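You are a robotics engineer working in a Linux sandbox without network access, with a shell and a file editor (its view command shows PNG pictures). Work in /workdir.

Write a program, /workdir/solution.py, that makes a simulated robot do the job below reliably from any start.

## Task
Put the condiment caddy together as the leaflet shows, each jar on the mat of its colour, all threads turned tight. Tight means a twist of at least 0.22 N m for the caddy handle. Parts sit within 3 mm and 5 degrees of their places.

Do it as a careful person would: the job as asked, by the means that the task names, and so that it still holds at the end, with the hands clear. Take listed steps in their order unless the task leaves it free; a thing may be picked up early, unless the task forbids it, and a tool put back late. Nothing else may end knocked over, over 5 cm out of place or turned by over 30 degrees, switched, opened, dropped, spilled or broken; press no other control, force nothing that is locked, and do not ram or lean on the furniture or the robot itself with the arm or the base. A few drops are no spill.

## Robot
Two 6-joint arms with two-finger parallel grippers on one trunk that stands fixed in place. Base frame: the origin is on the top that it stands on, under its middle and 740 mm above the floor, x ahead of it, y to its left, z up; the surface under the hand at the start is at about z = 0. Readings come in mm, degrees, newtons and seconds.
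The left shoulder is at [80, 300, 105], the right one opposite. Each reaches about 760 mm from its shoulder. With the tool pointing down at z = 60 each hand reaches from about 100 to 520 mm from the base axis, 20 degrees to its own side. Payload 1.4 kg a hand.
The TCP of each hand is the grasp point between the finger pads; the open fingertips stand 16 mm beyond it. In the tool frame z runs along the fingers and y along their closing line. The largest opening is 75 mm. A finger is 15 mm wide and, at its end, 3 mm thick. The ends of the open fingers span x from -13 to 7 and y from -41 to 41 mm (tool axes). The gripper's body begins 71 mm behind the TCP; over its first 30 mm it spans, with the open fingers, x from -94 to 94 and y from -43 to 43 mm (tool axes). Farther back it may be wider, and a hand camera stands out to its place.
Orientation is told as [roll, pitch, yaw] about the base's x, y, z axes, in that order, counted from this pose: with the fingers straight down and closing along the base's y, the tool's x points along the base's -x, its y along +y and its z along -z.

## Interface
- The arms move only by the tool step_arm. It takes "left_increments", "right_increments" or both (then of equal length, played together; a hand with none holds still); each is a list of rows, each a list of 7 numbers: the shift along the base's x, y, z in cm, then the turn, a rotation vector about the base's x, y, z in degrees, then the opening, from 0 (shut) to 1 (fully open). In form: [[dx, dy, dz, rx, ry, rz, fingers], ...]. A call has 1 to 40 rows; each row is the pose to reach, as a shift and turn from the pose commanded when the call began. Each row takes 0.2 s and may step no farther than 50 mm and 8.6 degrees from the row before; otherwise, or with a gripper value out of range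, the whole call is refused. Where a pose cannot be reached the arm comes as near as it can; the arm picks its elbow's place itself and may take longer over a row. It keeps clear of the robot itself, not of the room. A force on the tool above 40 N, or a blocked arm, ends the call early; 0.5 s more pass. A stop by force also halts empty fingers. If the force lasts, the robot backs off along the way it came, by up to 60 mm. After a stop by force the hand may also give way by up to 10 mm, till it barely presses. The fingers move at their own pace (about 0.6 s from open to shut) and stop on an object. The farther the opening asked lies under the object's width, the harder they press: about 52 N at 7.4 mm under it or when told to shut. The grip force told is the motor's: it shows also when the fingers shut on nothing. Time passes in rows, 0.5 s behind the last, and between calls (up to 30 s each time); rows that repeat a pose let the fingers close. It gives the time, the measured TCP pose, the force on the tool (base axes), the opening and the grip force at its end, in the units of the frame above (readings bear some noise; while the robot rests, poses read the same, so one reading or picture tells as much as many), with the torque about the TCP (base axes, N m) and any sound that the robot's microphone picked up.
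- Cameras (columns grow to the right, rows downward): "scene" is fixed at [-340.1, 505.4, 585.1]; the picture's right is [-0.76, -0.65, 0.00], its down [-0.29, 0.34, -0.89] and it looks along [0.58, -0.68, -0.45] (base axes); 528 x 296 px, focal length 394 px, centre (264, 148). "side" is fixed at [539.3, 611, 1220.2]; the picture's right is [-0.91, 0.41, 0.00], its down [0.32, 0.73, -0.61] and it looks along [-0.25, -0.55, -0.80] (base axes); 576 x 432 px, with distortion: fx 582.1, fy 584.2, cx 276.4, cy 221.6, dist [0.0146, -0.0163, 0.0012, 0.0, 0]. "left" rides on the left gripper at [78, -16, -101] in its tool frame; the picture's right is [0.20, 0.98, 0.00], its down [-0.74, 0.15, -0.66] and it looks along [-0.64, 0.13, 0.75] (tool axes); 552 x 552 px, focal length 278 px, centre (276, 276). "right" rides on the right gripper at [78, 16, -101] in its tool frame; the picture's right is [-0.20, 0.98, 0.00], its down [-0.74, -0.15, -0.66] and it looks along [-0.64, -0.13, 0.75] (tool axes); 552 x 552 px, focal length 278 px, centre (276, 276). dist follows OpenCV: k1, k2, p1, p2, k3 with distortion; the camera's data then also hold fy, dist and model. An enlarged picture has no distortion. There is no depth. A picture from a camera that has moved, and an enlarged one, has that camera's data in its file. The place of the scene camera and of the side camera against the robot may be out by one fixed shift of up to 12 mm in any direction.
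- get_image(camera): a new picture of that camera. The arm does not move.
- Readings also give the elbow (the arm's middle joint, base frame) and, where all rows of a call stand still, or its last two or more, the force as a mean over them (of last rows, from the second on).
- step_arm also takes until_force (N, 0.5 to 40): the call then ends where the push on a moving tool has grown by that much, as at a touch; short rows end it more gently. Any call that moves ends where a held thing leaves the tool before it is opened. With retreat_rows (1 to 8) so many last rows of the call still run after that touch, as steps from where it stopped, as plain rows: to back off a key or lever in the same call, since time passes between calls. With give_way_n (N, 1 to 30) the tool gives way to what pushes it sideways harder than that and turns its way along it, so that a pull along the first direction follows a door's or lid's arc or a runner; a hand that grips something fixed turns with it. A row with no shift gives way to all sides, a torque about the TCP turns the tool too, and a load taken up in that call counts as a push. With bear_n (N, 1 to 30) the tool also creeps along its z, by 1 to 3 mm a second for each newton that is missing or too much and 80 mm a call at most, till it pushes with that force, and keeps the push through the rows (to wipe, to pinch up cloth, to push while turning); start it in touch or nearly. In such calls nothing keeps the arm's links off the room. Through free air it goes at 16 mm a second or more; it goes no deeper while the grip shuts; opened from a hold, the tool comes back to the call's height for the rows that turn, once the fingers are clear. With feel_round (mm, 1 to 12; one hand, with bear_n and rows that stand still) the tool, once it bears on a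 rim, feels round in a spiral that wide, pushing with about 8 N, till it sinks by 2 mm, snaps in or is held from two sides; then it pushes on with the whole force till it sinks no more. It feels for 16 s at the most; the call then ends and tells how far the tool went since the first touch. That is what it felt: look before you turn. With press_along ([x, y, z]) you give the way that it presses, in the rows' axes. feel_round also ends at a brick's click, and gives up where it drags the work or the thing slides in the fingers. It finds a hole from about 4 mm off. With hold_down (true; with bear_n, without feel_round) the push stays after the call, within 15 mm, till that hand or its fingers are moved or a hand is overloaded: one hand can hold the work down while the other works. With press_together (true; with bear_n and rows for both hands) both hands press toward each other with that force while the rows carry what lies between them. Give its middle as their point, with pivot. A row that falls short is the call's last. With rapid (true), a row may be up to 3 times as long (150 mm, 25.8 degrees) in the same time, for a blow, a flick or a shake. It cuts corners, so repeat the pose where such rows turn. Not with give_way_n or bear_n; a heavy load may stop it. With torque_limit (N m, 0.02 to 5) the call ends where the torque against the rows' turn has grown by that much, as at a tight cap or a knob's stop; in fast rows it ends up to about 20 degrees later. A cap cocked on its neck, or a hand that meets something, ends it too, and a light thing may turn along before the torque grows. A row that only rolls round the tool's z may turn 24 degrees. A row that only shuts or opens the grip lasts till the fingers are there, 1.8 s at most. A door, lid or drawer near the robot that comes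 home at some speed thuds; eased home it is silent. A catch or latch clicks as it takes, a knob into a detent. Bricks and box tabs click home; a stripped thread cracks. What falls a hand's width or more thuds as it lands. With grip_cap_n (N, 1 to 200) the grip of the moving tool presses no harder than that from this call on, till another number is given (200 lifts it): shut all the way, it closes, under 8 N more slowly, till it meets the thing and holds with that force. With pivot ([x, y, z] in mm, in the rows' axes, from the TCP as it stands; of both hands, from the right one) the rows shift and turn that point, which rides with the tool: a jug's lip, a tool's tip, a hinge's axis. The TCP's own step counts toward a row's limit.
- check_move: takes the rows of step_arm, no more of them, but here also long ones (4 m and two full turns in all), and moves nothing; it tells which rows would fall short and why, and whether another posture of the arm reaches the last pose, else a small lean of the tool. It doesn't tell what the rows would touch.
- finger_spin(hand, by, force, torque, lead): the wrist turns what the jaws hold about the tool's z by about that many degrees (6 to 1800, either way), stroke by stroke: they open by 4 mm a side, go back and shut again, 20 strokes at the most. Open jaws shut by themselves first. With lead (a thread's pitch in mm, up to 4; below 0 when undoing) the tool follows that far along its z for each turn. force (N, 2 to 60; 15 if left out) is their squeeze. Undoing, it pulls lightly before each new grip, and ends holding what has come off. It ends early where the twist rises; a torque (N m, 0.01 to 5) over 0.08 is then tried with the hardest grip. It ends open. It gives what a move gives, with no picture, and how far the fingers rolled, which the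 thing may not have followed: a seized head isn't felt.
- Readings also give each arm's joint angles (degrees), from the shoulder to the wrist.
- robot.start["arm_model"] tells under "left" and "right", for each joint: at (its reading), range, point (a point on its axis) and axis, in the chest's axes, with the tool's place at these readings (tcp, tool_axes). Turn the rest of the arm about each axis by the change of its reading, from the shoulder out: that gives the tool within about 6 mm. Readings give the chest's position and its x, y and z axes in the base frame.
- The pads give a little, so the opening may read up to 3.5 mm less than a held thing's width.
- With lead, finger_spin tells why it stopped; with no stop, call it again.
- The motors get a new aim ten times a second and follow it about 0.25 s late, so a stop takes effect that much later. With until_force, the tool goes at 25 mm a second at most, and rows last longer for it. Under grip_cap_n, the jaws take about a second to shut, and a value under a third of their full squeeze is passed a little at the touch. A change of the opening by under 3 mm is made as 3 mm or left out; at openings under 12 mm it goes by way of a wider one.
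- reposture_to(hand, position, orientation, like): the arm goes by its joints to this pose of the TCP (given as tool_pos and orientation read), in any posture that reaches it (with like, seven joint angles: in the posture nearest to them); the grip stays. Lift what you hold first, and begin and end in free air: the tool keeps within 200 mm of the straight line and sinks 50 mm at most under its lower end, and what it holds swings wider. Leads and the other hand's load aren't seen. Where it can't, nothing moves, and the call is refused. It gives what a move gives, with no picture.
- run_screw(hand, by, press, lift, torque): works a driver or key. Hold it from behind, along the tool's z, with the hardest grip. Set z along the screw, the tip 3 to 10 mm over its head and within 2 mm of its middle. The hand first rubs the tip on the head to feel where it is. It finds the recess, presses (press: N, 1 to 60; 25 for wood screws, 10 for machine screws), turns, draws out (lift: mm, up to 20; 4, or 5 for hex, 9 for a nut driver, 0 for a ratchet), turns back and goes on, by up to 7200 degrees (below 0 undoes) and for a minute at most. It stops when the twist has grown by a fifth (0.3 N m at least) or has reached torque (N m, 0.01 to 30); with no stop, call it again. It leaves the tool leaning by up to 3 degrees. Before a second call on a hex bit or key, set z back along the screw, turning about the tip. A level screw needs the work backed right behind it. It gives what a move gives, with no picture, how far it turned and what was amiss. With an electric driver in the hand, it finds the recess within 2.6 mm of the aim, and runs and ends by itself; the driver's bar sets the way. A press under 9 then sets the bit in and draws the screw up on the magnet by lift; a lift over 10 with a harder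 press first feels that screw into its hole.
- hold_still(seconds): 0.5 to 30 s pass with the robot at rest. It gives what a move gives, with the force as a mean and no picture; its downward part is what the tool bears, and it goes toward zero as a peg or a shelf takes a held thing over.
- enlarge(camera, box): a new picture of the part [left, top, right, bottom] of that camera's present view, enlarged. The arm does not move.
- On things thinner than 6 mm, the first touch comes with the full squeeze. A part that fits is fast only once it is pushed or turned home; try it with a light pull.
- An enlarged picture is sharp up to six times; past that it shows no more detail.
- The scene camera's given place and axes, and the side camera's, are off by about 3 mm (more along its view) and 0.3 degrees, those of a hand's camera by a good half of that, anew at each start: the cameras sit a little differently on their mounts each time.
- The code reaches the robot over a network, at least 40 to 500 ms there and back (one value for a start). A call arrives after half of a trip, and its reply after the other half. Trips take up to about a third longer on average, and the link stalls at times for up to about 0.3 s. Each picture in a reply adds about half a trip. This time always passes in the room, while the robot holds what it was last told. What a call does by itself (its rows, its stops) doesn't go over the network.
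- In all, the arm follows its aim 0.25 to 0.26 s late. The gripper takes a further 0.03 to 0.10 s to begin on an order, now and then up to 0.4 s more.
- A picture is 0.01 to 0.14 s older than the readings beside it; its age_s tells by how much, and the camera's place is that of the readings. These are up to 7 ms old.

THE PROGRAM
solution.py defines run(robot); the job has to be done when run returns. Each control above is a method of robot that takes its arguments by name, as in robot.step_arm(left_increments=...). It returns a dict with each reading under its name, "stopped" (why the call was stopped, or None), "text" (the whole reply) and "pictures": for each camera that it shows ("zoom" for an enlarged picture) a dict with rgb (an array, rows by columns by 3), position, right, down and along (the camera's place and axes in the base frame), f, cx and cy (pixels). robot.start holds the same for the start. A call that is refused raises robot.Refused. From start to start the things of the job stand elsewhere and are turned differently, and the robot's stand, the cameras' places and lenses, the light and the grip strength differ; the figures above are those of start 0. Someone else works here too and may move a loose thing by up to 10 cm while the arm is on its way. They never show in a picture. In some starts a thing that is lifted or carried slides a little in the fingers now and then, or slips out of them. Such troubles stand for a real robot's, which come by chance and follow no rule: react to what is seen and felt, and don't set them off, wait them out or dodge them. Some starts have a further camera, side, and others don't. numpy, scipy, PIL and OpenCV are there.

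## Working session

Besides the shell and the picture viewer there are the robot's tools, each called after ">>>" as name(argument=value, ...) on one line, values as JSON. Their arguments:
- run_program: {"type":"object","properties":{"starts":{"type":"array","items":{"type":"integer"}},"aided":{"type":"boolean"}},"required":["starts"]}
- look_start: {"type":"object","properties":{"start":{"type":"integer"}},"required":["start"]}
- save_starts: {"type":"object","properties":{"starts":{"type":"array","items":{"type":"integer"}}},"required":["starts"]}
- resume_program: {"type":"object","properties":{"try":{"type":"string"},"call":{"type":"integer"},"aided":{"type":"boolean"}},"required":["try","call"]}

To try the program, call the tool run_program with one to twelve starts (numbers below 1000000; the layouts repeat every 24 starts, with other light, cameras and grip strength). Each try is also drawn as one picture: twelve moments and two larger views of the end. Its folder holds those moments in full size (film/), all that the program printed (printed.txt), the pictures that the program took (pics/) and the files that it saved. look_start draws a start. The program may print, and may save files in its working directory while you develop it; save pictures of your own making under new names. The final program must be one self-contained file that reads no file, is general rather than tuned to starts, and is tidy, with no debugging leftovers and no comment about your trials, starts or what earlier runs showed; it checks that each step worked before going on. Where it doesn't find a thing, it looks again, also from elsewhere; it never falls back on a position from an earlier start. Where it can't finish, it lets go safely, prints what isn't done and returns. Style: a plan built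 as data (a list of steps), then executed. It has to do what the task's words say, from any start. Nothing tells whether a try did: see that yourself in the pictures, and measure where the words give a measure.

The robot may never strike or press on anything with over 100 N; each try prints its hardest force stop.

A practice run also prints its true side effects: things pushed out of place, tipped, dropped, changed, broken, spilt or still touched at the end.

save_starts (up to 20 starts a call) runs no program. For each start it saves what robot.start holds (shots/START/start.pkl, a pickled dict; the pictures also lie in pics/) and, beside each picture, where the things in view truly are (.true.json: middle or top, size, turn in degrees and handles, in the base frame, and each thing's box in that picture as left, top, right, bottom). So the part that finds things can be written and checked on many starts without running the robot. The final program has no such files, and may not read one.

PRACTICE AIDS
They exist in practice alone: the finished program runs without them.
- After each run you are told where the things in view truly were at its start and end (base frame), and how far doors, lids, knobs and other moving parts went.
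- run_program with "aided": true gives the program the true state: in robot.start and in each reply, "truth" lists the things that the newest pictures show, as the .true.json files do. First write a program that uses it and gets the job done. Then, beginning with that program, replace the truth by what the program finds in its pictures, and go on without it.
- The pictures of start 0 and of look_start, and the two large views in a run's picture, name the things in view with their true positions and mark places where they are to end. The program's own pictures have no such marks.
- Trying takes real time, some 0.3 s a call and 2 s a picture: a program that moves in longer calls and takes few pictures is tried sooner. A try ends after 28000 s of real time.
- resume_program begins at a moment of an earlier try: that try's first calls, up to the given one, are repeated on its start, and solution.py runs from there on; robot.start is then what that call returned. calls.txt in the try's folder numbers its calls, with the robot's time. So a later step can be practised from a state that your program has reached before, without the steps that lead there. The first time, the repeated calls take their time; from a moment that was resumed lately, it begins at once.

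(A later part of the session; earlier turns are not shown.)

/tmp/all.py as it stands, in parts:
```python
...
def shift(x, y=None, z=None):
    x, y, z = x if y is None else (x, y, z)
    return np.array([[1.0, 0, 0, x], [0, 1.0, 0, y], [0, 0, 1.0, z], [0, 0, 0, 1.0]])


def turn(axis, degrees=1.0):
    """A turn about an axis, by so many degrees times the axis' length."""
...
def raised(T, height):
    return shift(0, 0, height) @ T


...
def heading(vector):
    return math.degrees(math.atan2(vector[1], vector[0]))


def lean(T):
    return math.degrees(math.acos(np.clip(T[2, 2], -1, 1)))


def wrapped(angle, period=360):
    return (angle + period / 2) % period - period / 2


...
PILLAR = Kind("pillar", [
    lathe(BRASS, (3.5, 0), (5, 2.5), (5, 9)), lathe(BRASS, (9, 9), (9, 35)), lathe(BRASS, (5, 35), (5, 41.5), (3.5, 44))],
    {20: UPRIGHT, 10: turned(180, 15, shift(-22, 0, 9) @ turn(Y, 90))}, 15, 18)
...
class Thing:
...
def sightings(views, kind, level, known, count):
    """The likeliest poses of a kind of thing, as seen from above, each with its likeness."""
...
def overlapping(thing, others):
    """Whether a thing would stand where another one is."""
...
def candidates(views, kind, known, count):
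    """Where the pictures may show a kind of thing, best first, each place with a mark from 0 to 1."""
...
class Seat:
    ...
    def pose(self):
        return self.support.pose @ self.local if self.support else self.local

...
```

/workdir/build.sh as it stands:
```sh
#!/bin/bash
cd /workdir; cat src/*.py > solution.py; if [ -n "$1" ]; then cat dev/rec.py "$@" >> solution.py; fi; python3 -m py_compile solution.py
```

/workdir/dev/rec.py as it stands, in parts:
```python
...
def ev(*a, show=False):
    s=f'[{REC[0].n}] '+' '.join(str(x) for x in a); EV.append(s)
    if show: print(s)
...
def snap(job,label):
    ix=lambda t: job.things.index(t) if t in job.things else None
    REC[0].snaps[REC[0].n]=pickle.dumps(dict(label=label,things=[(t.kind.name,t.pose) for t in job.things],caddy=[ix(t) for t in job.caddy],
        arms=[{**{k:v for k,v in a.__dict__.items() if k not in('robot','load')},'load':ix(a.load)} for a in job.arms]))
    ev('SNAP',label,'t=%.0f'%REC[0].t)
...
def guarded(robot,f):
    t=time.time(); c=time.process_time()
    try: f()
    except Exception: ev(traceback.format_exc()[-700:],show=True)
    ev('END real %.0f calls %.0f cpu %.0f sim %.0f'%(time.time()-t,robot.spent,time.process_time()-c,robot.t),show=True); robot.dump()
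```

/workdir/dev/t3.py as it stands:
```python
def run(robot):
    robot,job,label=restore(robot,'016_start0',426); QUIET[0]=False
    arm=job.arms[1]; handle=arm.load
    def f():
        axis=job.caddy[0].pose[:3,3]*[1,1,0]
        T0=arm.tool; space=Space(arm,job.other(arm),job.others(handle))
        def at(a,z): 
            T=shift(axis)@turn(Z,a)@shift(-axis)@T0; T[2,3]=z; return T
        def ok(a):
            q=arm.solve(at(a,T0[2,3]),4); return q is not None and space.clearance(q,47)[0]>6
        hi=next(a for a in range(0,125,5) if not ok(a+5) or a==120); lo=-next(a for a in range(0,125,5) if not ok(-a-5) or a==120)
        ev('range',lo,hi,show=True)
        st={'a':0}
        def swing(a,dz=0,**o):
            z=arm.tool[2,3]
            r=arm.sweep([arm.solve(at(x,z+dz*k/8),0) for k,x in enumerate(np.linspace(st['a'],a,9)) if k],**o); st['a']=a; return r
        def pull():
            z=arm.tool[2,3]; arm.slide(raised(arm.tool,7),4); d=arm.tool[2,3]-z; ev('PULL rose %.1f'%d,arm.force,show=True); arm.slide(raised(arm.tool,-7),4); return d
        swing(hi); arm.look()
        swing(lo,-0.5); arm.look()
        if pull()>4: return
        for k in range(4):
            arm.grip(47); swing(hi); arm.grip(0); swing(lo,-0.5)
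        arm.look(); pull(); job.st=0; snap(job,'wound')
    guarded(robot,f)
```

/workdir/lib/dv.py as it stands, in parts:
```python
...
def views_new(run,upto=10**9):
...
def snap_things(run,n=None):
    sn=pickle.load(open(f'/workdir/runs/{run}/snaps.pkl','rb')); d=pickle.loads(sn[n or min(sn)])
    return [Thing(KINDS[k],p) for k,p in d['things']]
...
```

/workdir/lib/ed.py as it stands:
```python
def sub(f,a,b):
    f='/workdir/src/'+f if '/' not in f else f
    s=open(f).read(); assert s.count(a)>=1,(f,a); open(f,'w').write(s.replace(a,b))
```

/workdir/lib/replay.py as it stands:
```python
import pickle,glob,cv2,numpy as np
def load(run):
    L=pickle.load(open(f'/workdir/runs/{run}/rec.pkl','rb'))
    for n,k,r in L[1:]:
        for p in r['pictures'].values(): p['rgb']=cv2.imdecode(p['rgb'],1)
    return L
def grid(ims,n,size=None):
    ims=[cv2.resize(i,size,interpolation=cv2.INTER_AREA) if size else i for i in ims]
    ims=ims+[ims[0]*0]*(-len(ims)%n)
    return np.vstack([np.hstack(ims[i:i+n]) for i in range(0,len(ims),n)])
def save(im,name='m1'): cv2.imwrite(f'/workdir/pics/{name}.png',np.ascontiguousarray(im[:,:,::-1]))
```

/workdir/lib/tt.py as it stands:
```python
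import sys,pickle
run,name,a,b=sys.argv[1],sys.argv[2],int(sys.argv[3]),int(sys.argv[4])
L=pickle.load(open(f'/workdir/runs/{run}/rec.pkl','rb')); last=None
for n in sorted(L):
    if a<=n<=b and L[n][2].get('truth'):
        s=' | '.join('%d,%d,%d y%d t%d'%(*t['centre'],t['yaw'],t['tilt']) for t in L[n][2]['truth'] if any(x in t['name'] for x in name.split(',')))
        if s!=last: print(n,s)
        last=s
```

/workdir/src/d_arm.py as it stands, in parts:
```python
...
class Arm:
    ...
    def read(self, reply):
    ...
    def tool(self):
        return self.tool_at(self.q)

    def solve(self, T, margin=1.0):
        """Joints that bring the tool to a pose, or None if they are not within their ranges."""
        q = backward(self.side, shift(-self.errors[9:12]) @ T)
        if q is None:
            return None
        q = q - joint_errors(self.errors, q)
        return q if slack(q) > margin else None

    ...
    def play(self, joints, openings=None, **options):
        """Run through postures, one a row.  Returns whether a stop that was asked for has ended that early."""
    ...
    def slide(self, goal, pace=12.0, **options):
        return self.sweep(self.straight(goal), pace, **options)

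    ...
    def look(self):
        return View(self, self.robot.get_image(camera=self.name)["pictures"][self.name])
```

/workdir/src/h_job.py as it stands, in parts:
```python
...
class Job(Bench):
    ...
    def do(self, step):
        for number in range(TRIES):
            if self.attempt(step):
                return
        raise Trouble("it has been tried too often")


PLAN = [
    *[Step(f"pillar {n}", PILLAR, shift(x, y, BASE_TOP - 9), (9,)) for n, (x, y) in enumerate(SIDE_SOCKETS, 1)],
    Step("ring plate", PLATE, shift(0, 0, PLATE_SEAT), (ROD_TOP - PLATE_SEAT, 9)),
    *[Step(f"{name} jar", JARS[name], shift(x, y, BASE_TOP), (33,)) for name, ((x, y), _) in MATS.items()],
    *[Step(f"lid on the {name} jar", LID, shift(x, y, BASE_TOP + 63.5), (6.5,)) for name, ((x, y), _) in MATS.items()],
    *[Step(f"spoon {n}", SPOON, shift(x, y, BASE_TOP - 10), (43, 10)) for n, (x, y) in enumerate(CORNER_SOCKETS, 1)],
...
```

View /workdir/runs/017_start0/film.png

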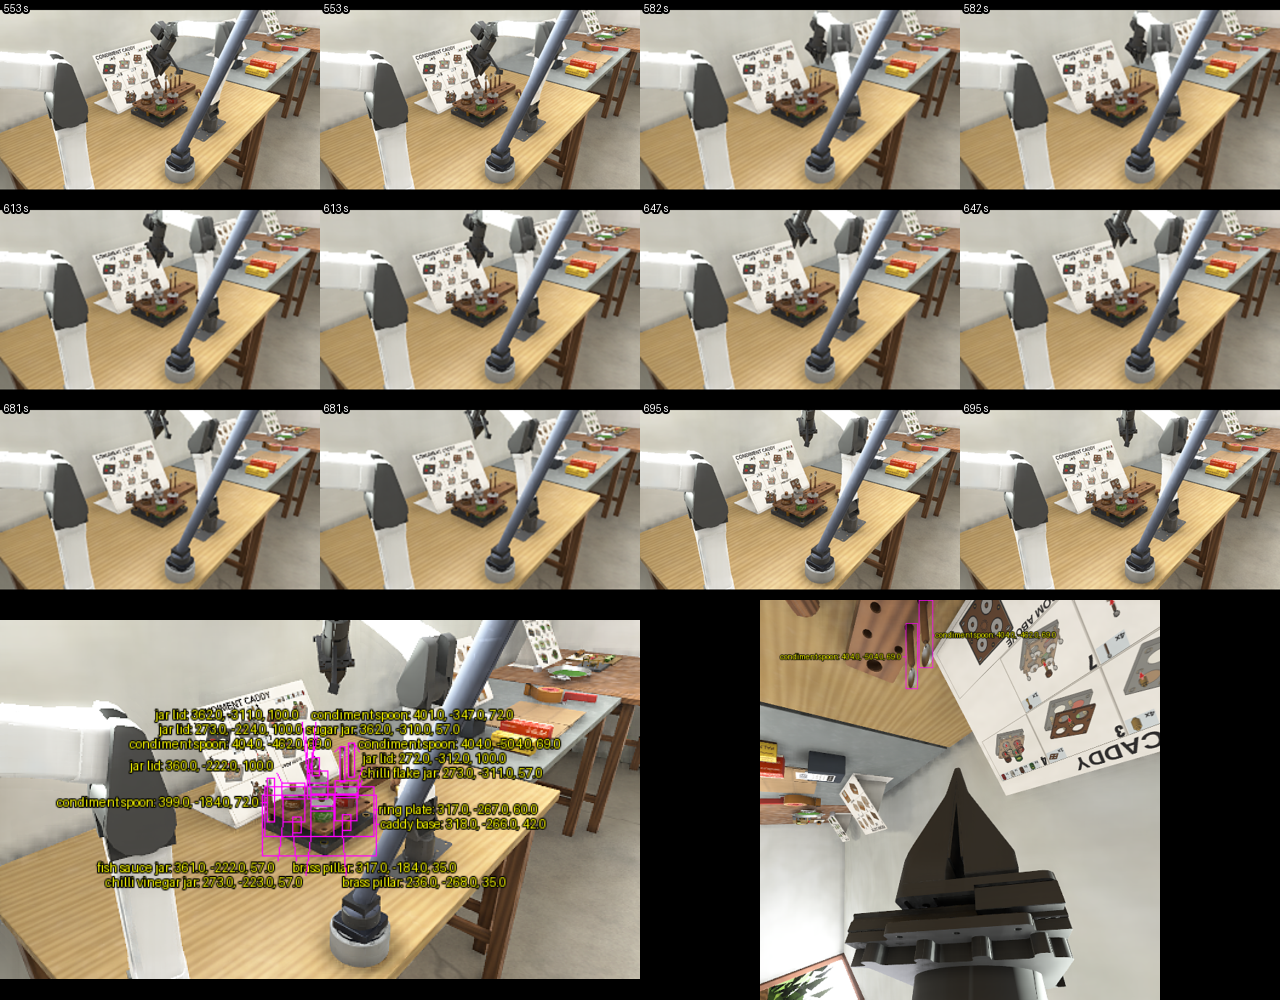

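```bash
cd /workdir && diff <(cut -d' ' -f1-2 runs/016_start0/calls.txt) <(cut -d' ' -f1-2 runs/017_start0/calls.txt) | grep '^[<>]' | sort -k2,2n -s | head -8; grep -E "^\[35[2-6]\]" runs/016_start0/log.txt | cut -c1-200
python3 - <<'E'
s=open('dev/t3.py').read()
s=s.replace("""'016_start0',426); QUIET[0]=False
    arm=job.arms[1]; handle=arm.load
    def f():
""","""'014_start0',320); QUIET[0]=False
    def f(job,arm,seat):
        handle=arm.load
""").replace("    guarded(robot,f)","    guarded(robot,lambda:job.do(replace(PLAN[-1],then=f)))").replace("if pull()>4: return","if pull()>4: raise SystemError('free')").replace("range(4)","range(24)").replace("snap(job,'wound')","snap(job,'wound'); raise SystemError('stop')").replace("swing(lo,-0.5)\n        arm.look()","r=swing(lo,-0.5,torque_limit=0.3)\n            if r: ev('STOP',k,robot.last['stopped'],show=True); break\n        arm.look()")
open('dev/t3.py','w').write(s)
E
./build.sh dev/t3.py; cat dev/t3.py | tail -12
```

```text
< 346 588.9
> 346 589.0
< 347 589.0
> 347 589.1
< 348 593.0
> 348 593.1
< 349 593.0
> 349 593.1
[352]     r 4 rows  at [ 398.6 -347.   164.3] miss [ 0.4  0.5  0.3 -0.3  0.2  0.3] F [ 1.4 -0.9  0.6] T [5. 3. 1.] w20.0 
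[353]     r 5 rows {'until_force': 12.0} at [ 396.8 -347.7  151.3] miss [-1.4 -0.2 -0.7 -0.1  0.3 -0.1] F [1.7 1.  0.7] T [0. 4. 2.] w20.0 
[354]     r 10 rows {'until_force': 12.0} at [ 396.6 -346.6  117.2] miss [-1.6  0.9  2.1  0.3  0.2 -0.1] F [0.7 0.  0.3] T [ 2.  2. -2.] w20.0 
[354] SNAP put t=600
[355]     r 2 rows  at [ 397.8 -346.7  116.4] miss [ 1.2 -0.1 -0.8 -0.1 -0.3  0. ] F [1.  0.4 0.6] T [ 3.  6. -1.] w35.0 
[356]     r 6 rows  at [ 398.2 -347.4  176.6] miss [ 0.4 -0.7  0.2 -0.1 -0.6  0. ] F [-3.5  0.2 -2.1] T [-2. -5. -7.] w35.0 
            z=arm.tool[2,3]
            r=arm.sweep([arm.solve(at(x,z+dz*k/8),0) for k,x in enumerate(np.linspace(st['a'],a,9)) if k],**o); st['a']=a; return r
        def pull():
            z=arm.tool[2,3]; arm.slide(raised(arm.tool,7),4); d=arm.tool[2,3]-z; ev('PULL rose %.1f'%d,arm.force,show=True); arm.slide(raised(arm.tool,-7),4); return d
        swing(hi); arm.look()
        swing(lo,-0.5); arm.look()
        if pull()>4: raise SystemError('free')
        for k in range(24):
            arm.grip(47); swing(hi); arm.grip(0); r=swing(lo,-0.5,torque_limit=0.3)
            if r: ev('STOP',k,robot.last['stopped'],show=True); break
        arm.look(); pull(); job.st=0; snap(job,'wound'); raise SystemError('stop')
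    guarded(robot,lambda:job.do(replace(PLAN[-1],then=f)))
```

>>> resume_program(try="014_start0", call=320, aided=true)

```text
start 0: the program ran to its end; ended at 616 s after 39 calls; force stops 0; side effects: caddy handle is still touched; picture: runs/018_start0/film.png
truly, at the start (base frame, mm): caddy base middle [318.0, -266.0, 42.0], turned 1.0 degrees; ring plate middle [491.0, 63.0, 12.0], turned -71.0 degrees; brass pillar middle [187.0, -257.0, 22.0], turned -134.0 degrees; condiment spoon middle [404.0, -420.0, 69.0], turned -90.0 degrees; chilli flake jar middle [110.0, -533.0, 35.0], turned 102.0 degrees; jar lid middle [369.0, -741.0, 15.0], turned 48.0 degrees; brass pillar middle [241.0, -418.0, 22.0], turned 95.0 degrees; condiment spoon middle [404.0, -462.0, 69.0], turned -90.0 degrees; sugar jar middle [168.0, 82.0, 35.0], turned -160.0 degrees; jar lid middle [207.0, 249.0, 15.0], turned 147.0 degrees; brass pillar middle [313.0, -404.0, 22.0], turned -60.0 degrees; condiment spoon middle [404.0, -504.0, 69.0], turned -90.0 degrees; fish sauce jar middle [257.0, -71.0, 35.0], turned -120.0 degrees; jar lid middle [269.0, 87.0, 15.0], turned -106.0 degrees; brass pillar middle [381.0, -667.0, 22.0], turned 85.0 degrees; condiment spoon middle [404.0, -546.0, 69.0], turned -90.0 degrees
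truly, at the end (base frame, mm): caddy base middle [318.0, -266.0, 42.0], turned 1.0 degrees; ring plate middle [318.0, -267.0, 60.0], turned -90.0 degrees; brass pillar middle [317.0, -184.0, 35.0], turned -88.0 degrees; condiment spoon middle [404.0, -420.0, 69.0], turned -90.0 degrees; chilli flake jar middle [273.0, -311.0, 57.0], turned 176.0 degrees; jar lid middle [360.0, -222.0, 100.0], turned 152.0 degrees; condiment spoon middle [404.0, -462.0, 69.0], turned -90.0 degrees; sugar jar middle [362.0, -311.0, 57.0], turned 126.0 degrees; jar lid middle [272.0, -311.0, 100.0], turned 71.0 degrees; brass pillar middle [236.0, -268.0, 35.0], turned -74.0 degrees; condiment spoon middle [404.0, -504.0, 69.0], turned -90.0 degrees; fish sauce jar middle [361.0, -222.0, 57.0], turned -151.0 degrees; jar lid middle [273.0, -224.0, 100.0], turned -151.0 degrees; brass pillar middle [319.0, -348.0, 35.0], turned 115.0 degrees; condiment spoon middle [404.0, -546.0, 69.0], turned -90.0 degrees; chilli vinegar jar middle [273.0, -223.0, 57.0], turned -118.0 degrees
[353] range -60 75
[358] PULL rose 5.5 [-1.3  0.9 -1.8]
[359] rded
    try: f()
         ~^^
  File "solution.py", line 1590, in <lambda>
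    guarded(robot,lambda:job.do(replace(PLAN[-1],then=f)))
                         ~~~~~~^^^^^^^^^^^^^^^^^^^^^^^^^^
  File "solution.py", line 1554, in _d
    QUIET[0]=False; snap(s,step.text); return _do(s,step)
                                              ~~~^^^^^^^^
  File "solution.py", line 1453, in do
    if self.attempt(step):
       ~~~~~~~~~~~~^^^^^^
  File "solution.py", line 1442, in attempt
    step.then(self, arm, carry.seat)
    ~~~~~~~~~^^^^^^^^^^^^^^^^^^^^^^^
  File "solution.py", line 1585, in f
    if pull()>4: raise SystemError('free')
                 ^^^^^^^^^^^^^^^^^^^^^^^^^
SystemError: free

[359] END real 63 calls 56 cpu 8 sim 616
```

```bash
cd /workdir && grep -v "^ " runs/018_start0/log.txt | tail -22 | cut -c1-230; cat >> lib/dv.py <<'E'
def pics(run,ns):
    L=pickle.load(open(f'/workdir/runs/{run}/rec.pkl','rb'))
    return [cv2.imdecode(p['rgb'],1)[:,:,::-1] for n in ns for p in L[n][2]['pictures'].values()]
E
cat > /tmp/a.py <<'E'
import sys; sys.path.insert(0,'/workdir/lib')
from dv import *
L=pickle.load(open('runs/018_start0/rec.pkl','rb')); ns=[n for n in L if L[n][0]=='get_image'][-4:]; print(ns)
save(grid([cv2.resize(i[40:200,220:380],(400,400),interpolation=cv2.INTER_CUBIC) for i in pics('018_start0',ns)],4))
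E
timeout 100 python3 /tmp/a.py
```

```text
[345]     r 2 rows  at [271.4  29.2 103.3] miss [ 0.1 -0.5 -1.3 -0.2  0.2 -0. ] F [-1.2 -0.6  0. ] T [-3. -3. -2.] w34.8 
[346]     r 6 rows  at [270.1  27.1 127.8] miss [-1.3 -2.1 -3.4 -0.8  0.6  0.1] F [ 0.1 -0.6 -1.2] T [-1.  1.  1.] w34.8 
[347]   fit#8 handle held q0.92 moved [-0.2  0.2 -0.3  0.3 -0.2 -0. ] at [270.5  30.7  24.5]  | STEADY [-0.8  0.4 -0.   0.2  0.3 -0. ] 
[348]     r 18 rows  at [ 310.7 -263.7  212.1] miss [-0.5  2.6  1.6 -0.4 -0.1 -0.1] F [1.7 0.1 0.8] T [-4.  4. -1.] w34.8 
[349]   fit#9 handle held q0.95 moved [-0.3 -0.6 -0.4 -0.1 -0.1 -0. ] at [ 316.1 -265.   108.7]  | STEADY [-0.1 -0.7 -0.1 -0.1  0.  -0. ] 
[349]   fit#10 ring plate  q0.83 moved [ 1.1 -1.3  0.7 -0.   0.1 -0.6] at [ 317.9 -267.4   49.2] err [-0.1 -0.4  0.5] tilt 0 yaw -0
[350]     r 5 rows  at [ 312.  -267.7  196.1] miss [-0.5 -0.7  0.9  0.2 -0.1 -0. ] F [ 0.3  0.4 -0.1] T [ 0.  4. -3.] w34.8 
[351]   fit#11 handle held q0.91 moved [-0.1  0.2 -0.4  0.1 -0.   0. ] at [ 317.3 -267.2   92.6]  | STEADY [-0.1  0.5 -0.1  0.1  0.   0. ] 
[351]   fit#12 ring plate  q0.78 moved [-0.3  0.2  0.2 -0.   0.1  0.1] at [ 317.6 -267.3   49.4] err [-0.4 -0.3  0.8] tilt 0 yaw -0
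[352]     r 3 rows  at [ 313.4 -266.7  189.3] miss [ 0.8  0.3 -1.2 -0.  -0.2  0.1] F [ 1.2  0.  -0.4] T [ 2. -2.  1.] w34.8 
[353]     r 4 rows {'until_force': 12.0} at [ 313.1 -266.   183.3] miss [ 0.6  0.9  1.8 -0.  -0.2  0.2] F [ 0.   0.6 -1.2] T [1. 1. 4.] w34.8 
[353] SNAP put t=606
[353] range -60 75
[354]     r 12 rows  at [ 316.7 -272.3  183.3] miss [ 1.3 -0.7  0.   0.7  0.1 -0.4] F [-0.5  0.9 -2. ] T [-2. -5. -5.] w34.8 
[356]     r 20 rows  at [ 316.4 -261.4  183.7] miss [-0.1  1.2  0.9 -0.5 -0.2  0.3] F [-0.6 -1.4 -1.1] T [5. 1. 1.] w34.8 
[358]     r 4 rows  at [ 315.9 -261.7  189.2] miss [-0.5 -0.3 -1.5 -0.   0.1 -0.1] F [-1.3  0.9 -1.8] T [-1. -2.  3.] w34.8 
[358] PULL rose 5.5 [-1.3  0.9 -1.8]
[359]     r 4 rows  at [ 317.1 -261.9  182.3] miss [ 1.2 -0.2  0.1 -0.1  0.  -0.1] F [0.4 1.8 0.9] T [ 0.  3. -2.] w34.8 
[359] rded
SystemError: free

[359] END real 63 calls 56 cpu 8 sim 616
[349, 351, 355, 357]
```

View /workdir/pics/m1.png

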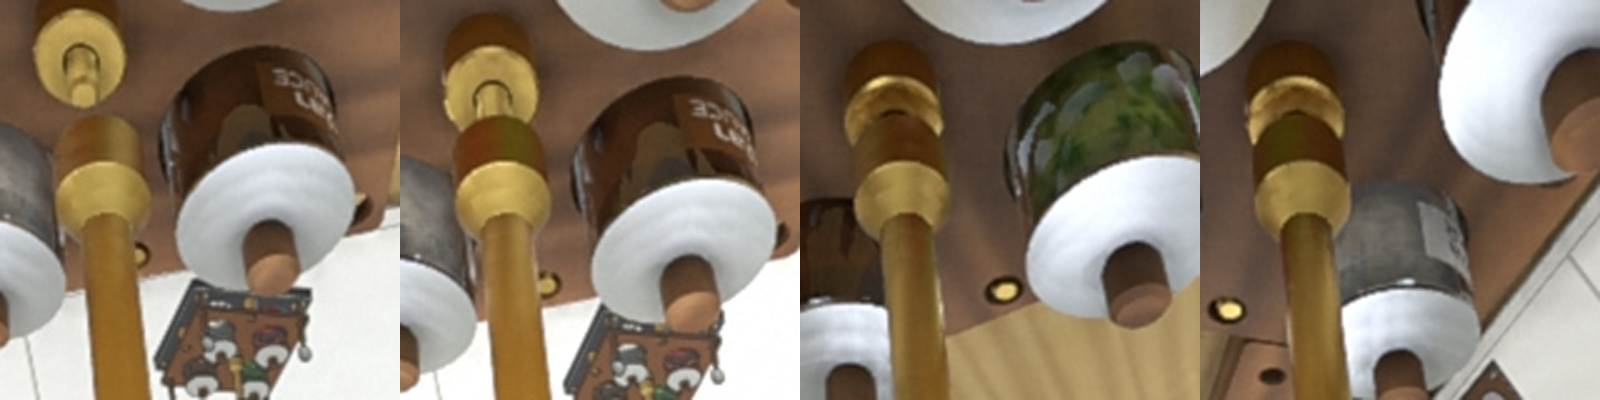

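```bash
cd /workdir && python3 - <<'E'
s=open('dev/t3.py').read()
s=s.replace("""        swing(hi); arm.look()
        swing(lo,-0.5); arm.look()
        if pull()>4: raise SystemError('free')
""","""        swing(hi)
        for k in range(4):
            z=arm.tool[2,3]; arm.slide(raised(arm.tool,-3),3); ev('down',handle.pose[:3,3],arm.force,show=True)
            if arm.force[2]>4: break
        arm.look()
        swing(lo,-0.5); arm.look(); ev('turned',handle.pose[:3,3],arm.force,show=True)
        arm.slide(raised(arm.tool,4),3)
        if pull()>4: raise SystemError('free')
""")
open('dev/t3.py','w').write(s)
E
sed -i 's/traceback.format_exc()\[-700:\]/traceback.format_exc()[-(60 if "SystemError" in traceback.format_exc() else 500):]/' dev/rec.py
./build.sh dev/t3.py
```

```text
(no output)
```

>>> resume_program(try="014_start0", call=320, aided=true)

```text
start 0: the program ran to its end; ended at 723 s after 81 calls; force stops 0; side effects: caddy handle is still touched; picture: runs/019_start0/film.png
truly, at the start (base frame, mm): caddy base middle [318.0, -266.0, 42.0], turned 1.0 degrees; ring plate middle [491.0, 63.0, 12.0], turned -71.0 degrees; brass pillar middle [187.0, -257.0, 22.0], turned -134.0 degrees; condiment spoon middle [404.0, -420.0, 69.0], turned -90.0 degrees; chilli flake jar middle [110.0, -533.0, 35.0], turned 102.0 degrees; jar lid middle [369.0, -741.0, 15.0], turned 48.0 degrees; brass pillar middle [241.0, -418.0, 22.0], turned 95.0 degrees; condiment spoon middle [404.0, -462.0, 69.0], turned -90.0 degrees; sugar jar middle [168.0, 82.0, 35.0], turned -160.0 degrees; jar lid middle [207.0, 249.0, 15.0], turned 147.0 degrees; brass pillar middle [313.0, -404.0, 22.0], turned -60.0 degrees; condiment spoon middle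 [404.0, -504.0, 69.0], turned -90.0 degrees; fish sauce jar middle [257.0, -71.0, 35.0], turned -120.0 degrees; jar lid middle [269.0, 87.0, 15.0], turned -106.0 degrees; brass pillar middle [381.0, -667.0, 22.0], turned 85.0 degrees; condiment spoon middle [404.0, -546.0, 69.0], turned -90.0 degrees
truly, at the end (base frame, mm): caddy base middle [317.0, -267.0, 42.0], turned 1.0 degrees; ring plate middle [317.0, -267.0, 59.0], turned -90.0 degrees; brass pillar middle [316.0, -184.0, 35.0], turned -88.0 degrees; condiment spoon middle [404.0, -420.0, 69.0], turned -90.0 degrees; chilli flake jar middle [273.0, -311.0, 57.0], turned 177.0 degrees; jar lid middle [360.0, -222.0, 100.0], turned 152.0 degrees; brass pillar middle [400.0, -265.0, 35.0], turned 126.0 degrees; condiment spoon middle [404.0, -462.0, 69.0], turned -90.0 degrees; sugar jar middle [362.0, -311.0, 57.0], turned 126.0 degrees; jar lid middle [272.0, -312.0, 100.0], turned 72.0 degrees; brass pillar middle [236.0, -268.0, 35.0], turned -74.0 degrees; condiment spoon middle [404.0, -504.0, 69.0], turned -90.0 degrees; fish sauce jar middle [361.0, -222.0, 57.0], turned -150.0 degrees; jar lid middle [273.0, -224.0, 100.0], turned -150.0 degrees; brass pillar middle [319.0, -348.0, 35.0], turned 115.0 degrees; condiment spoon middle [404.0, -546.0, 69.0], turned -90.0 degrees
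[355] range -60 75
[357] down [ 318.8 -265.1   75.6] [-0.3  1.  -0.3]
[358] down [ 318.2 -263.7   73.7] [-1.2  1.2 -0.3]
[359] down [ 318.3 -263.4   73.7] [1.7 0.  0.9]
[360] down [ 318.5 -263.4   73.6] [1.9 0.  3.8]
[363] turned [ 320.4 -269.2   72.7] [-2.6 -1.   0.9]
[365] PULL rose 0.8 [ -4.2  -2.7 -11.4]
[398] STOP 7 stopped in row 6 (right hand): the torque grew by the amount asked; the commanded pose is now the measured one
[400] PULL rose 0.4 [ 0.   2.2 -4.7]
[401]                 ^^^^^^^^^^^^^^^^^^^^^^^^^
SystemError: stop

[401] END real 270 calls 259 cpu 11 sim 723
```

```bash
cd /workdir && awk '/range/,0' runs/019_start0/log.txt | cut -c1-200 | grep -v "r 2 rows  at.*w4[67]"; cat > /tmp/a.py <<'E'
import sys; sys.path.insert(0,'/workdir/lib')
from dv import *
L=pickle.load(open('runs/019_start0/rec.pkl','rb')); ns=[n for n in L if L[n][0]=='get_image'][-4:]; print(ns); print(L[398][2]['text'])
save(grid([cv2.resize(i[40:200,220:380],(400,400),interpolation=cv2.INTER_CUBIC) for i in pics('019_start0',ns)],4))
E
timeout 100 python3 /tmp/a.py | grep -v "^left"
```

```text
[355] range -60 75
[356]     r 12 rows  at [ 318.7 -270.8  187.4] miss [ 1.6 -0.  -0.   0.5  0.7 -0.3] F [ 0.2  0.5 -0.8] T [-3.  0. -2.] w34.8 
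[357]     r 4 rows  at [ 319.1 -270.7  183.5] miss [ 0.4  0.1 -0.9  0.   0.1  0.2] F [-0.3  1.  -0.3] T [1. 4. 3.] w34.8 
[357] down [ 318.8 -265.1   75.6] [-0.3  1.  -0.3]
[358]     r 4 rows  at [ 318.2 -269.7  181.6] miss [-0.9  1.   1.1  0.3 -0.2  0.9] F [-1.2  1.2 -0.3] T [  0. -34.   5.] w34.8 
[358] down [ 318.2 -263.7   73.7] [-1.2  1.2 -0.3]
[359]     r 4 rows  at [ 318.  -269.6  181.6] miss [-0.2  0.1  3.   0.1 -0.1 -0.5] F [1.7 0.  0.9] T [-4. 15.  5.] w34.8 
[359] down [ 318.3 -263.4   73.7] [1.7 0.  0.9]
[360]     r 4 rows  at [ 318.  -269.7  181.5] miss [ 0.  -0.1  2.9  0.1 -0.1 -0.5] F [1.9 0.  3.8] T [-16.  41.  -2.] w34.8 
[360] down [ 318.5 -263.4   73.6] [1.9 0.  3.8]
[362]     r 21 rows  at [ 317.5 -264.8  180.6] miss [ 1.9 -1.2 -0.3 -0.2 -0.3  0.5] F [-2.6 -1.   0.9] T [-2. -8.  6.] w34.8 
[363] turned [ 320.4 -269.2   72.7] [-2.6 -1.   0.9]
[364]     r 4 rows  at [ 317.5 -264.8  180.7] miss [-0.1  0.  -3.9 -0.   0.1 -0.4] F [-1.4 -1.9 -3. ] T [  3. -29.   5.] w34.8 
[365]     r 4 rows  at [ 317.5 -264.7  181.5] miss [ 0.1  0.1 -6.2 -0.2  0.9 -1.1] F [ -4.2  -2.7 -11.4] T [ 24. -78.   2.] w34.8 
[365] PULL rose 0.8 [ -4.2  -2.7 -11.4]
[366]     r 4 rows  at [ 317.5 -264.6  181.2] miss [-0.   0.1  6.7  0.1 -0.3  0.8] F [3.2 1.  4.5] T [ 3. 25. -5.] w34.8 
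[368]     r 21 rows  at [ 316.2 -270.6  181. ] miss [-0.9  0.1 -0.2 -0.1  0.2  0.6] F [-0.8  1.4 -2.4] T [-2.  2.  0.] w46.8 
[369]     r 2 rows  at [ 317.6 -270.7  181.3] miss [ 1.5 -0.   0.3 -0.1 -0.1  0.1] F [-1.   0.9  0.3] T [ -5. -30.  -5.] w35.0 
[370]     r 21 rows {'torque_limit': 0.3} at [ 316.3 -263.6  180.6] miss [ 0.6  0.1 -0.1 -0.7 -0.6  1.1] F [ 0.6 -0.1  0.2] T [-34.  66.   1.] w35.0 
[372]     r 20 rows  at [ 316.2 -270.3  180.8] miss [-0.8  0.4  0.4 -0.  -0.2 -0.3] F [-3.   0.4 -2.7] T [ 4. -4. -1.] w47.0 
[373]     r 2 rows  at [ 317.5 -270.6  180.9] miss [ 1.3 -0.3  0.1 -0.1 -0.1 -0.2] F [ 0.2  0.4 -1.3] T [-2. -4. -2.] w34.8 
[374]     r 20 rows {'torque_limit': 0.3} at [ 316.2 -264.1  180.6] miss [ 0.6 -0.4  0.2 -0.5 -0.1  1.5] F [1.3 0.5 0.6] T [-52.  51.   4.] w34.8 
[376]     r 21 rows  at [ 314.  -271.   180.5] miss [-3.1 -0.3  0.  -0.6 -0.4 -0.3] F [-2.   0.9 -1.6] T [ 1. -1. -1.] w46.8 
[377]     r 2 rows  at [ 316.8 -272.7  180.4] miss [ 2.8 -1.7 -0.1  0.1 -0.5 -0.1] F [ 0.5  1.6 -0.5] T [-13.  -5.  -3.] w34.8 
[378]     r 20 rows {'torque_limit': 0.3} at [ 315.7 -263.3  179.6] miss [-0.   0.4 -0.2 -0.9 -0.3  1.9] F [-0.6 -0.8 -0.2] T [-34.  63.   5.] w34.8 
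[380]     r 20 rows  at [ 313.7 -271.9  180.5] miss [-3.3 -1.1  0.8 -0.3  0.1 -0.7] F [-0.4  1.6 -1.3] T [-2.  1. -4.] w46.8 
[381]     r 2 rows  at [ 316.6 -272.1  180.3] miss [ 2.9 -0.2 -0.2 -0.3 -0.6  0.3] F [-0.7 -0.1 -0.3] T [ 0. -9. -2.] w34.8 
[382]     r 20 rows {'torque_limit': 0.3} at [ 315.5 -261.8  180.2] miss [-0.2  1.9  0.5 -0.5  0.1  1.8] F [ 0.7 -0.4  0.1] T [-48.  67.  14.] w34.8 
[384]     r 21 rows  at [ 314.9 -272.1  180.4] miss [-2.2 -1.3 -0.3 -0.2 -0.1 -0.6] F [-0.4  1.5 -2.9] T [-1. -1. -3.] w46.8 
[385]     r 2 rows  at [ 316.8 -272.8  180.5] miss [ 1.9 -0.7  0.1  0.1 -0.2  0.6] F [0.4 0.8 1. ] T [ -9. -12.   6.] w34.8 
[386]     r 21 rows {'torque_limit': 0.3} at [ 315.5 -261.8  180.1] miss [-0.2  1.9  0.1 -0.4  0.2  1.4] F [ 1.6 -0.8 -1.3] T [-20.  61.   8.] w34.8 
[388]     r 21 rows  at [ 315.5 -272.1  180.6] miss [-1.5 -1.3  0.6  0.3  0.2 -0.7] F [-1.6  1.7 -2.8] T [-5.  1. -3.] w46.8 
[389]     r 2 rows  at [ 316.8 -273.   180.6] miss [ 1.3 -0.9 -0.  -0.2 -0.3  0.3] F [ 0.   0.3 -0.6] T [-8. -3. -1.] w34.8 
[390]     r 20 rows {'torque_limit': 0.3} at [ 315.2 -261.9  180.4] miss [-0.5  1.8  0.3 -0.1  0.   1.6] F [ 1.  -0.5 -0.3] T [-35.  71.  14.] w34.8 
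[392]     r 20 rows  at [ 315.7 -271.9  180.8] miss [-1.3 -1.1  0.4  0.3 -0.3 -0.8] F [-1.8  2.3 -2. ] T [-3. -5.  0.] w46.8 
[393]     r 2 rows  at [ 317.1 -272.2  180.8] miss [ 1.4 -0.3  0.  -0.2 -0.2  0.5] F [-1.2  0.3 -0.8] T [ -4. -30.  -5.] w35.0 
[394]     r 20 rows {'torque_limit': 0.3} at [ 315.5 -262.6  180.5] miss [-0.2  1.1  0.2 -0.4 -0.   1.5] F [1.7 0.7 0.2] T [-31.  48.   2.] w34.8 
[396]     r 20 rows  at [ 316.6 -270.4  181.3] miss [-0.4  0.4  0.9  0.4  0.2 -0.7] F [-1.9  0.4 -2.4] T [ 4. -3. -1.] w46.8 
[397]     r 2 rows  at [ 317.4 -271.3  181.5] miss [ 0.8 -0.9  0.2 -0.  -0.1 -0.2] F [-0.8  0.9  0.5] T [ -5. -29.  -7.] w35.0 
[398] NOTE stopped in row 6 (right hand): the torque grew by the amount asked; the commanded pose is now the measured one ['stopped in row 6 (right hand): the torque grew by the amount asked; the comm
[398]     r 20 rows {'torque_limit': 0.3} at [ 314.8 -269.6  181.1] miss [ -0.9  -5.9   0.    0.1  -0.2 103. ] F [-0.8  1.5  0.4] T [14. 11. -8.] w35.0 True
[398] STOP 7 stopped in row 6 (right hand): the torque grew by the amount asked; the commanded pose is now the measured one
[400]     r 4 rows  at [ 314.9 -270.4  181.4] miss [ 0.1 -0.8 -6.6 -0.4  0.6  0.7] F [ 0.   2.2 -4.7] T [-25. -27. -18.] w35.0 
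[400] PULL rose 0.4 [ 0.   2.2 -4.7]
[401]     r 4 rows  at [ 314.9 -269.9  181.2] miss [ 0.   0.5  6.8  0.  -0.1  0. ] F [1.1 0.  4.1] T [10. 30. -4.] w35.0 
[401] SNAP wound t=723
[401]                 ^^^^^^^^^^^^^^^^^^^^^^^^^
SystemError: stop

[401] END real 270 calls 259 cpu 11 sim 723
[353, 361, 363, 399]
t: 720.3
right_tool_pos: [316.0, -269.3, 183.7]
right_orientation: [-0.4, -31.8, 44.0]
right_contact_force: [-0.8, 1.5, 0.4]
right_wrist_torque: [0.14, 0.11, -0.08]
right_grip_width: 35.0
right_grasp_force: 52.2
right_joint angles: [-0.9, -16.9, 0.0, 107.3, 65.5, 68.5, -40.1]
right_elbow: [3.1, -298.9, 357.9]
right joints allow a turn about the tool's z of: [170.0, -80.0]
chest position: [0.0, 0.0, 105.2]
chest axes: [[1.0, 0.0, 0.0], [0.0, 1.0, 0.0], [0.0, 0.0, 1.0]]
stopped in row 6 (right hand): the torque grew by the amount asked; the commanded pose is now the measured one
```

View /workdir/pics/m1.png

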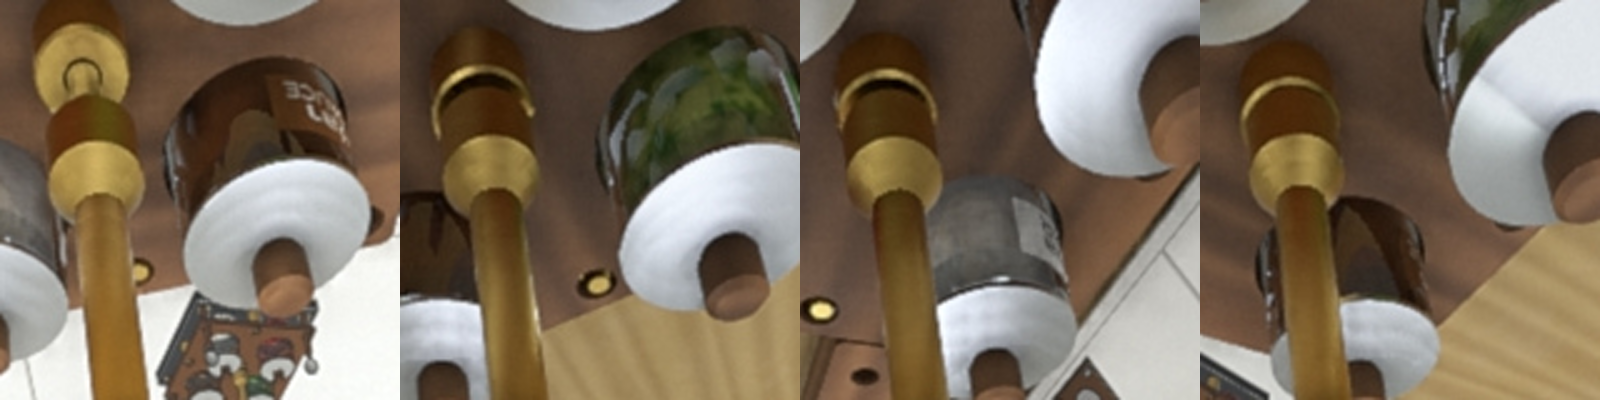

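```bash
cd /workdir && python3 - <<'E'
s=open('dev/t3.py').read()
s=s.replace("""        arm.look(); pull(); job.st=0; snap(job,'wound'); raise SystemError('stop')""","""        def yaw(): return wrapped(heading(arm.tool[:3,1])-heading(T0[:3,1]))
        def creep(d,n,top=9):
            out=[]
            for i in range(n):
                T=shift(axis)@turn(Z,d)@shift(-axis)@arm.tool
                arm.play([arm.solve(T,0)]*3)
                b=[t for t in robot.truth if t['name']=='caddy base']
                out.append('%.1f:%.2f%s%s'%(yaw(),arm.torque[2],'(b%d)'%b[0]['yaw'] if b and b[0]['yaw']!=1 else '','CRACK' if 'crack' in robot.last['text'] else ''))
                if abs(arm.torque[2])>top or yaw()<lo or yaw()>hi: break
            ev(' '.join(out),show=True)
        ev('at %.1f'%yaw(),show=True)
        creep(2,14); creep(-2,50,1.6); arm.look(); creep(2,14)
        raise SystemError('stop')""")
open('dev/t3.py','w').write(s)
E
./build.sh dev/t3.py
```

```text
(no output)
```

>>> resume_program(try="014_start0", call=320, aided=true)

```text
start 0: the program ran to its end; ended at 808 s after 155 calls; force stops 0; side effects: caddy handle is still touched; picture: runs/020_start0/film.png
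truly, at the start (base frame, mm): caddy base middle [318.0, -266.0, 42.0], turned 1.0 degrees; ring plate middle [491.0, 63.0, 12.0], turned -71.0 degrees; brass pillar middle [187.0, -257.0, 22.0], turned -134.0 degrees; condiment spoon middle [404.0, -420.0, 69.0], turned -90.0 degrees; chilli flake jar middle [110.0, -533.0, 35.0], turned 102.0 degrees; jar lid middle [369.0, -741.0, 15.0], turned 48.0 degrees; brass pillar middle [241.0, -418.0, 22.0], turned 95.0 degrees; condiment spoon middle [404.0, -462.0, 69.0], turned -90.0 degrees; sugar jar middle [168.0, 82.0, 35.0], turned -160.0 degrees; jar lid middle [207.0, 249.0, 15.0], turned 147.0 degrees; brass pillar middle [313.0, -404.0, 22.0], turned -60.0 degrees; condiment spoon middle [404.0, -504.0, 69.0], turned -90.0 degrees; fish sauce jar middle [257.0, -71.0, 35.0], turned -120.0 degrees; jar lid middle [269.0, 87.0, 15.0], turned -106.0 degrees; brass pillar middle [381.0, -667.0, 22.0], turned 85.0 degrees; condiment spoon middle [404.0, -546.0, 69.0], turned -90.0 degrees
truly, at the end (base frame, mm): caddy base middle [318.0, -266.0, 42.0], turned 1.0 degrees; ring plate middle [318.0, -267.0, 59.0], turned -90.0 degrees; brass pillar middle [317.0, -184.0, 35.0], turned -88.0 degrees; condiment spoon middle [404.0, -420.0, 69.0], turned -90.0 degrees; chilli flake jar middle [273.0, -311.0, 57.0], turned 176.0 degrees; jar lid middle [360.0, -222.0, 100.0], turned 152.0 degrees; brass pillar middle [400.0, -265.0, 35.0], turned 126.0 degrees; condiment spoon middle [404.0, -462.0, 69.0], turned -90.0 degrees; sugar jar middle [362.0, -311.0, 57.0], turned 126.0 degrees; jar lid middle [272.0, -312.0, 100.0], turned 71.0 degrees; brass pillar middle [236.0, -268.0, 35.0], turned -74.0 degrees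; condiment spoon middle [404.0, -504.0, 69.0], turned -90.0 degrees; fish sauce jar middle [361.0, -222.0, 57.0], turned -151.0 degrees; jar lid middle [273.0, -224.0, 100.0], turned -151.0 degrees; condiment spoon middle [404.0, -546.0, 69.0], turned -90.0 degrees; chilli vinegar jar middle [273.0, -223.0, 57.0], turned -118.0 degrees
[353] range -60 75
[355] down [ 319.1 -265.    77.4] [ 2.4 -0.5  2.2]
[356] down [ 318.6 -265.4   74.2] [ 0.4 -0.1 -0.1]
[357] down [ 319.1 -262.    73.3] [2.7 1.5 2.4]
[358] down [ 319.1 -262.    73.3] [2.5 1.3 4.5]
[361] turned [ 320.3 -269.3   72.5] [-1.2 -0.3  0.6]
[363] PULL rose 0.4 [-1.9 -2.5 -8.9]
[396] STOP 7 stopped in row 7 (right hand): the torque grew by the amount asked; the commanded pose is now the measured one
[396] at 39.5
[410] 41.0:-0.21 43.5:-0.14 45.3:-0.15 47.5:-0.15 49.7:-0.10 51.8:-0.09 53.6:-0.09 55.8:-0.07 57.8:-0.09 59.9:-0.07 61.8:-0.07 63.7:-0.07 65.9:-0.03 67.2:-0.07
[460] 66.8:0.03 65.2:0.03 63.0:0.06 61.2:0.02 59.1:0.10 57.1:0.13 55.4:0.15 54.1:0.16 51.5:0.09 49.9:0.15 47.5:0.19 45.9:0.16 43.9:0.15 41.8:0.17 40.4:0.23 38.5:0.23 36.0:0.25 34.3:0.30 32.0:0.26 31.3:0.46 29.1:0.39 27.4:0.50 25.1:0.45 23.5:0.51 21.7:0.53 20.0:0.53 18.0:0.60 16.2:0.66 14.1:0.62 12.5:0.71 10.6:0.74 8.8:0.71 6.9:0.77 4.7:0.69 2.5:0.65 0.1:0.65 -1.9:0.55 -4.5:0.49 -5.6:0.55 -7.3:0.65 -8.8:0.68 -10.6:0.79 -12.0:0.87 -14.2:0.87 -16.1:0.93 -17.7:0.91 -19.7:0.96 -21.2:0.92 -23.4:1.03 -25.9:0.90
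[475] -26.1:0.38 -26.0:0.15 -25.4:-0.12 -24.4:-0.28 -23.2:-0.36 -21.5:-0.46 -20.3:-0.44 -18.6:-0.55 -17.1:-0.82 -15.7:-0.87 -13.8:-0.80 -11.8:-0.82 -9.9:-0.79 -7.7:-0.71
[475]  1606, in f
    raise SystemError('stop')
SystemError: stop

[475] END real 443 calls 434 cpu 10 sim 808
```

```bash
cd /workdir
cat > /tmp/a.py <<'E'
import sys; sys.path.insert(0,'/workdir/lib')
from dv import *
import S as M
arms,V,L=views_new('014_start8',pickle.load(open('runs/014_start8/snaps.pkl','rb')).keys().__iter__().__next__())
T=snap_things('014_start8'); print(len(V),[(t.kind.name,t.pose[:2,3].round()) for t in T if t.kind is PILLAR])
V=V[:32]
known=[t for t in T if t.kind is not PILLAR]
for level in PILLAR.rests:
    print(level,[(round(l,2),p[:2,3].round(),overlapping(Thing(PILLAR,p),known)) for l,p in sightings(V,PILLAR,level,known,7)])
for m,t in candidates(V,PILLAR,known,4): print('%.2f'%m,t.pose[:3,3],round(lean(t.pose)))
E
timeout 300 python3 /tmp/a.py; head -30 runs/014_start8/log.txt | cut -c1-150
```

```text
38 [('pillar', array([ 494., -495.])), ('pillar', array([ 282., -421.])), ('pillar', array([ 226., -467.]))]
20 [(np.float32(0.58), array([ 499., -494.]), False), (np.float32(0.54), array([ 226., -461.]), False), (np.float32(0.5), array([ 295., -422.]), False), (np.float32(0.47), array([ 319., -416.]), False), (np.float32(0.46), array([ 667., -530.]), False), (np.float32(0.46), array([613., 196.]), False), (np.float32(0.46), array([ 568., -482.]), True)]
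10 [(np.float32(0.58), array([ 282., -422.]), False), (np.float32(0.53), array([ 515., -513.]), False), (np.float32(0.52), array([ 226., -489.]), False), (np.float32(0.5), array([ 509., -270.]), False), (np.float32(0.45), array([ 546., -546.]), True), (np.float32(0.44), array([ 299., -427.]), False), (np.float32(0.43), array([ 561., -523.]), True)]
0.84 [ 493.8 -494.5   -0.3] 0
0.79 [ 282.4 -420.6    7.9] 90
0.72 [ 226.2 -467.1    0.1] 0
0.42 [ 517.1 -265.4    8.4] 90
0.31 [ 513.7 -513.6    8.9] 90
0.30 [ 222.2 -495.     9.1] 90
0.28 [ 317.3 -418.2   -0.1] 0
0.28 [ 299.  -420.9   -0.3] 0
0.15 [ 297.6 -425.6    9. ] 90
0.01 [ 667.5 -524.7    0. ] 0
0.00 [622.6 199.7   0.1] 0
[45] stock 20 views; missing ['handle', 'lid', 'green jar', 'brown jar', 'red jar', 'white jar', 'pillar']
[75] confirm green jar [153.  -98.7   3.9] True
[80] confirm brown jar [ 49.5 114.5   1.3] True
[85] confirm red jar [ 233.8 -270.4    1.8] True
[85] stock 32 views; missing ['pillar']
[85]     base [ 315.7 -115.7    0. ] -2 0 err [ 0.7 -0.7 -0.5] tilt 0 yaw 0
[85]     leaflet [ 613.1 -141.4   -0. ] 0 0 
[85]     ring plate [314.2 131.1   3.8] 73 0 err [-0.8 -1.9  3.1] tilt 0 yaw 0
[85]     rack [ 379.4 -357.5   -1.6] -87 0 
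[85]     spoon [ 397.9 -264.8    7.5] -86 1 err [ 2.8 -0.6 -1. ] tilt 0 yaw 1
[85]     spoon [ 399.4 -306.9    7.5] -86 2 err [ 1.7 -2.9 -1.1] tilt 0 yaw 1
[85]     spoon [ 407.  -390.1    7.5] -86 2 err [ 4.1  4.  -1. ] tilt 0 yaw 1
[85]     spoon [ 404.  -348.4    7.5] -86 1 err [ 3.4 -0.4 -1. ] tilt 0 yaw 1
[85]     handle [ 590.2 -480.4   11.6] -130 87 
[85]     lid [303.6 403.3  -1.1] 0 0 err [-3.4  1.3 -1.1] tilt 0
[85]     lid [220.4 328.1  -1.1] 0 0 err [-3.6  1.1 -1.1] tilt 0
[85]     lid [ 201.9 -542.1    0.8] 0 0 err ?
[85]     lid [ 189.1 -634.2    1.1] 0 0 err [ 3.1 -3.2  1.1] tilt 0
[85]     green jar [153.  -98.7   3.9] 0 0 
[85]     brown jar [ 49.5 114.5   1.3] 0 0 err [ 1.5 -2.6  1.3] tilt 0
[85]     red jar [ 233.8 -270.4    1.8] 0 0 err [-0.2 -1.4  1.8] tilt 0
[85]     white jar [104.4   1.5   0.7] 0 0 err [-1.6 -1.5  0.7] tilt 0
[85]     pillar [ 493.7 -494.5   -0.4] 0 0 err [ 1.7  0.5 -0.4] tilt 0
[85]     pillar [ 282.3 -420.6    7.9] -178 90 err [ 2.3 -1.7 -1.2] tilt 90
[85]     pillar [ 226.3 -467.1    0.2] 0 0 err [ 2.3 -2.1  0.2] tilt 0
[85] [ -0.2  -0.2  -0.   -3.1  -2.7  -1.9   0.    0.1   0.3 -12.6  -6.4  -0.5   1.4   1.4  -1.7   0.   -0.1  -0.1]
[85] [-0.2 -0.4  0.3  5.  -1.3 -1.8  0.   0.1  0.2 23.2  0.  -6.2 -0.7 -0.3 -2.1  0.1  0.1  0.1]
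[85] SNAP pillar 1 t=229
[85] CARRY pillar 1 r 2.8 [ 226. -467.] [236.   0.   0.  -0.] [383.  -0.   0.   0.] 
[86]     r 9 rows  at [ 226.5 -467.6   86.6] miss [ 0.3 -0.7 -2.6 -0.1 -0.2 -0.1] F [-0.7 -0.8  1.5] T [4. 5. 3.] w31.1 
```

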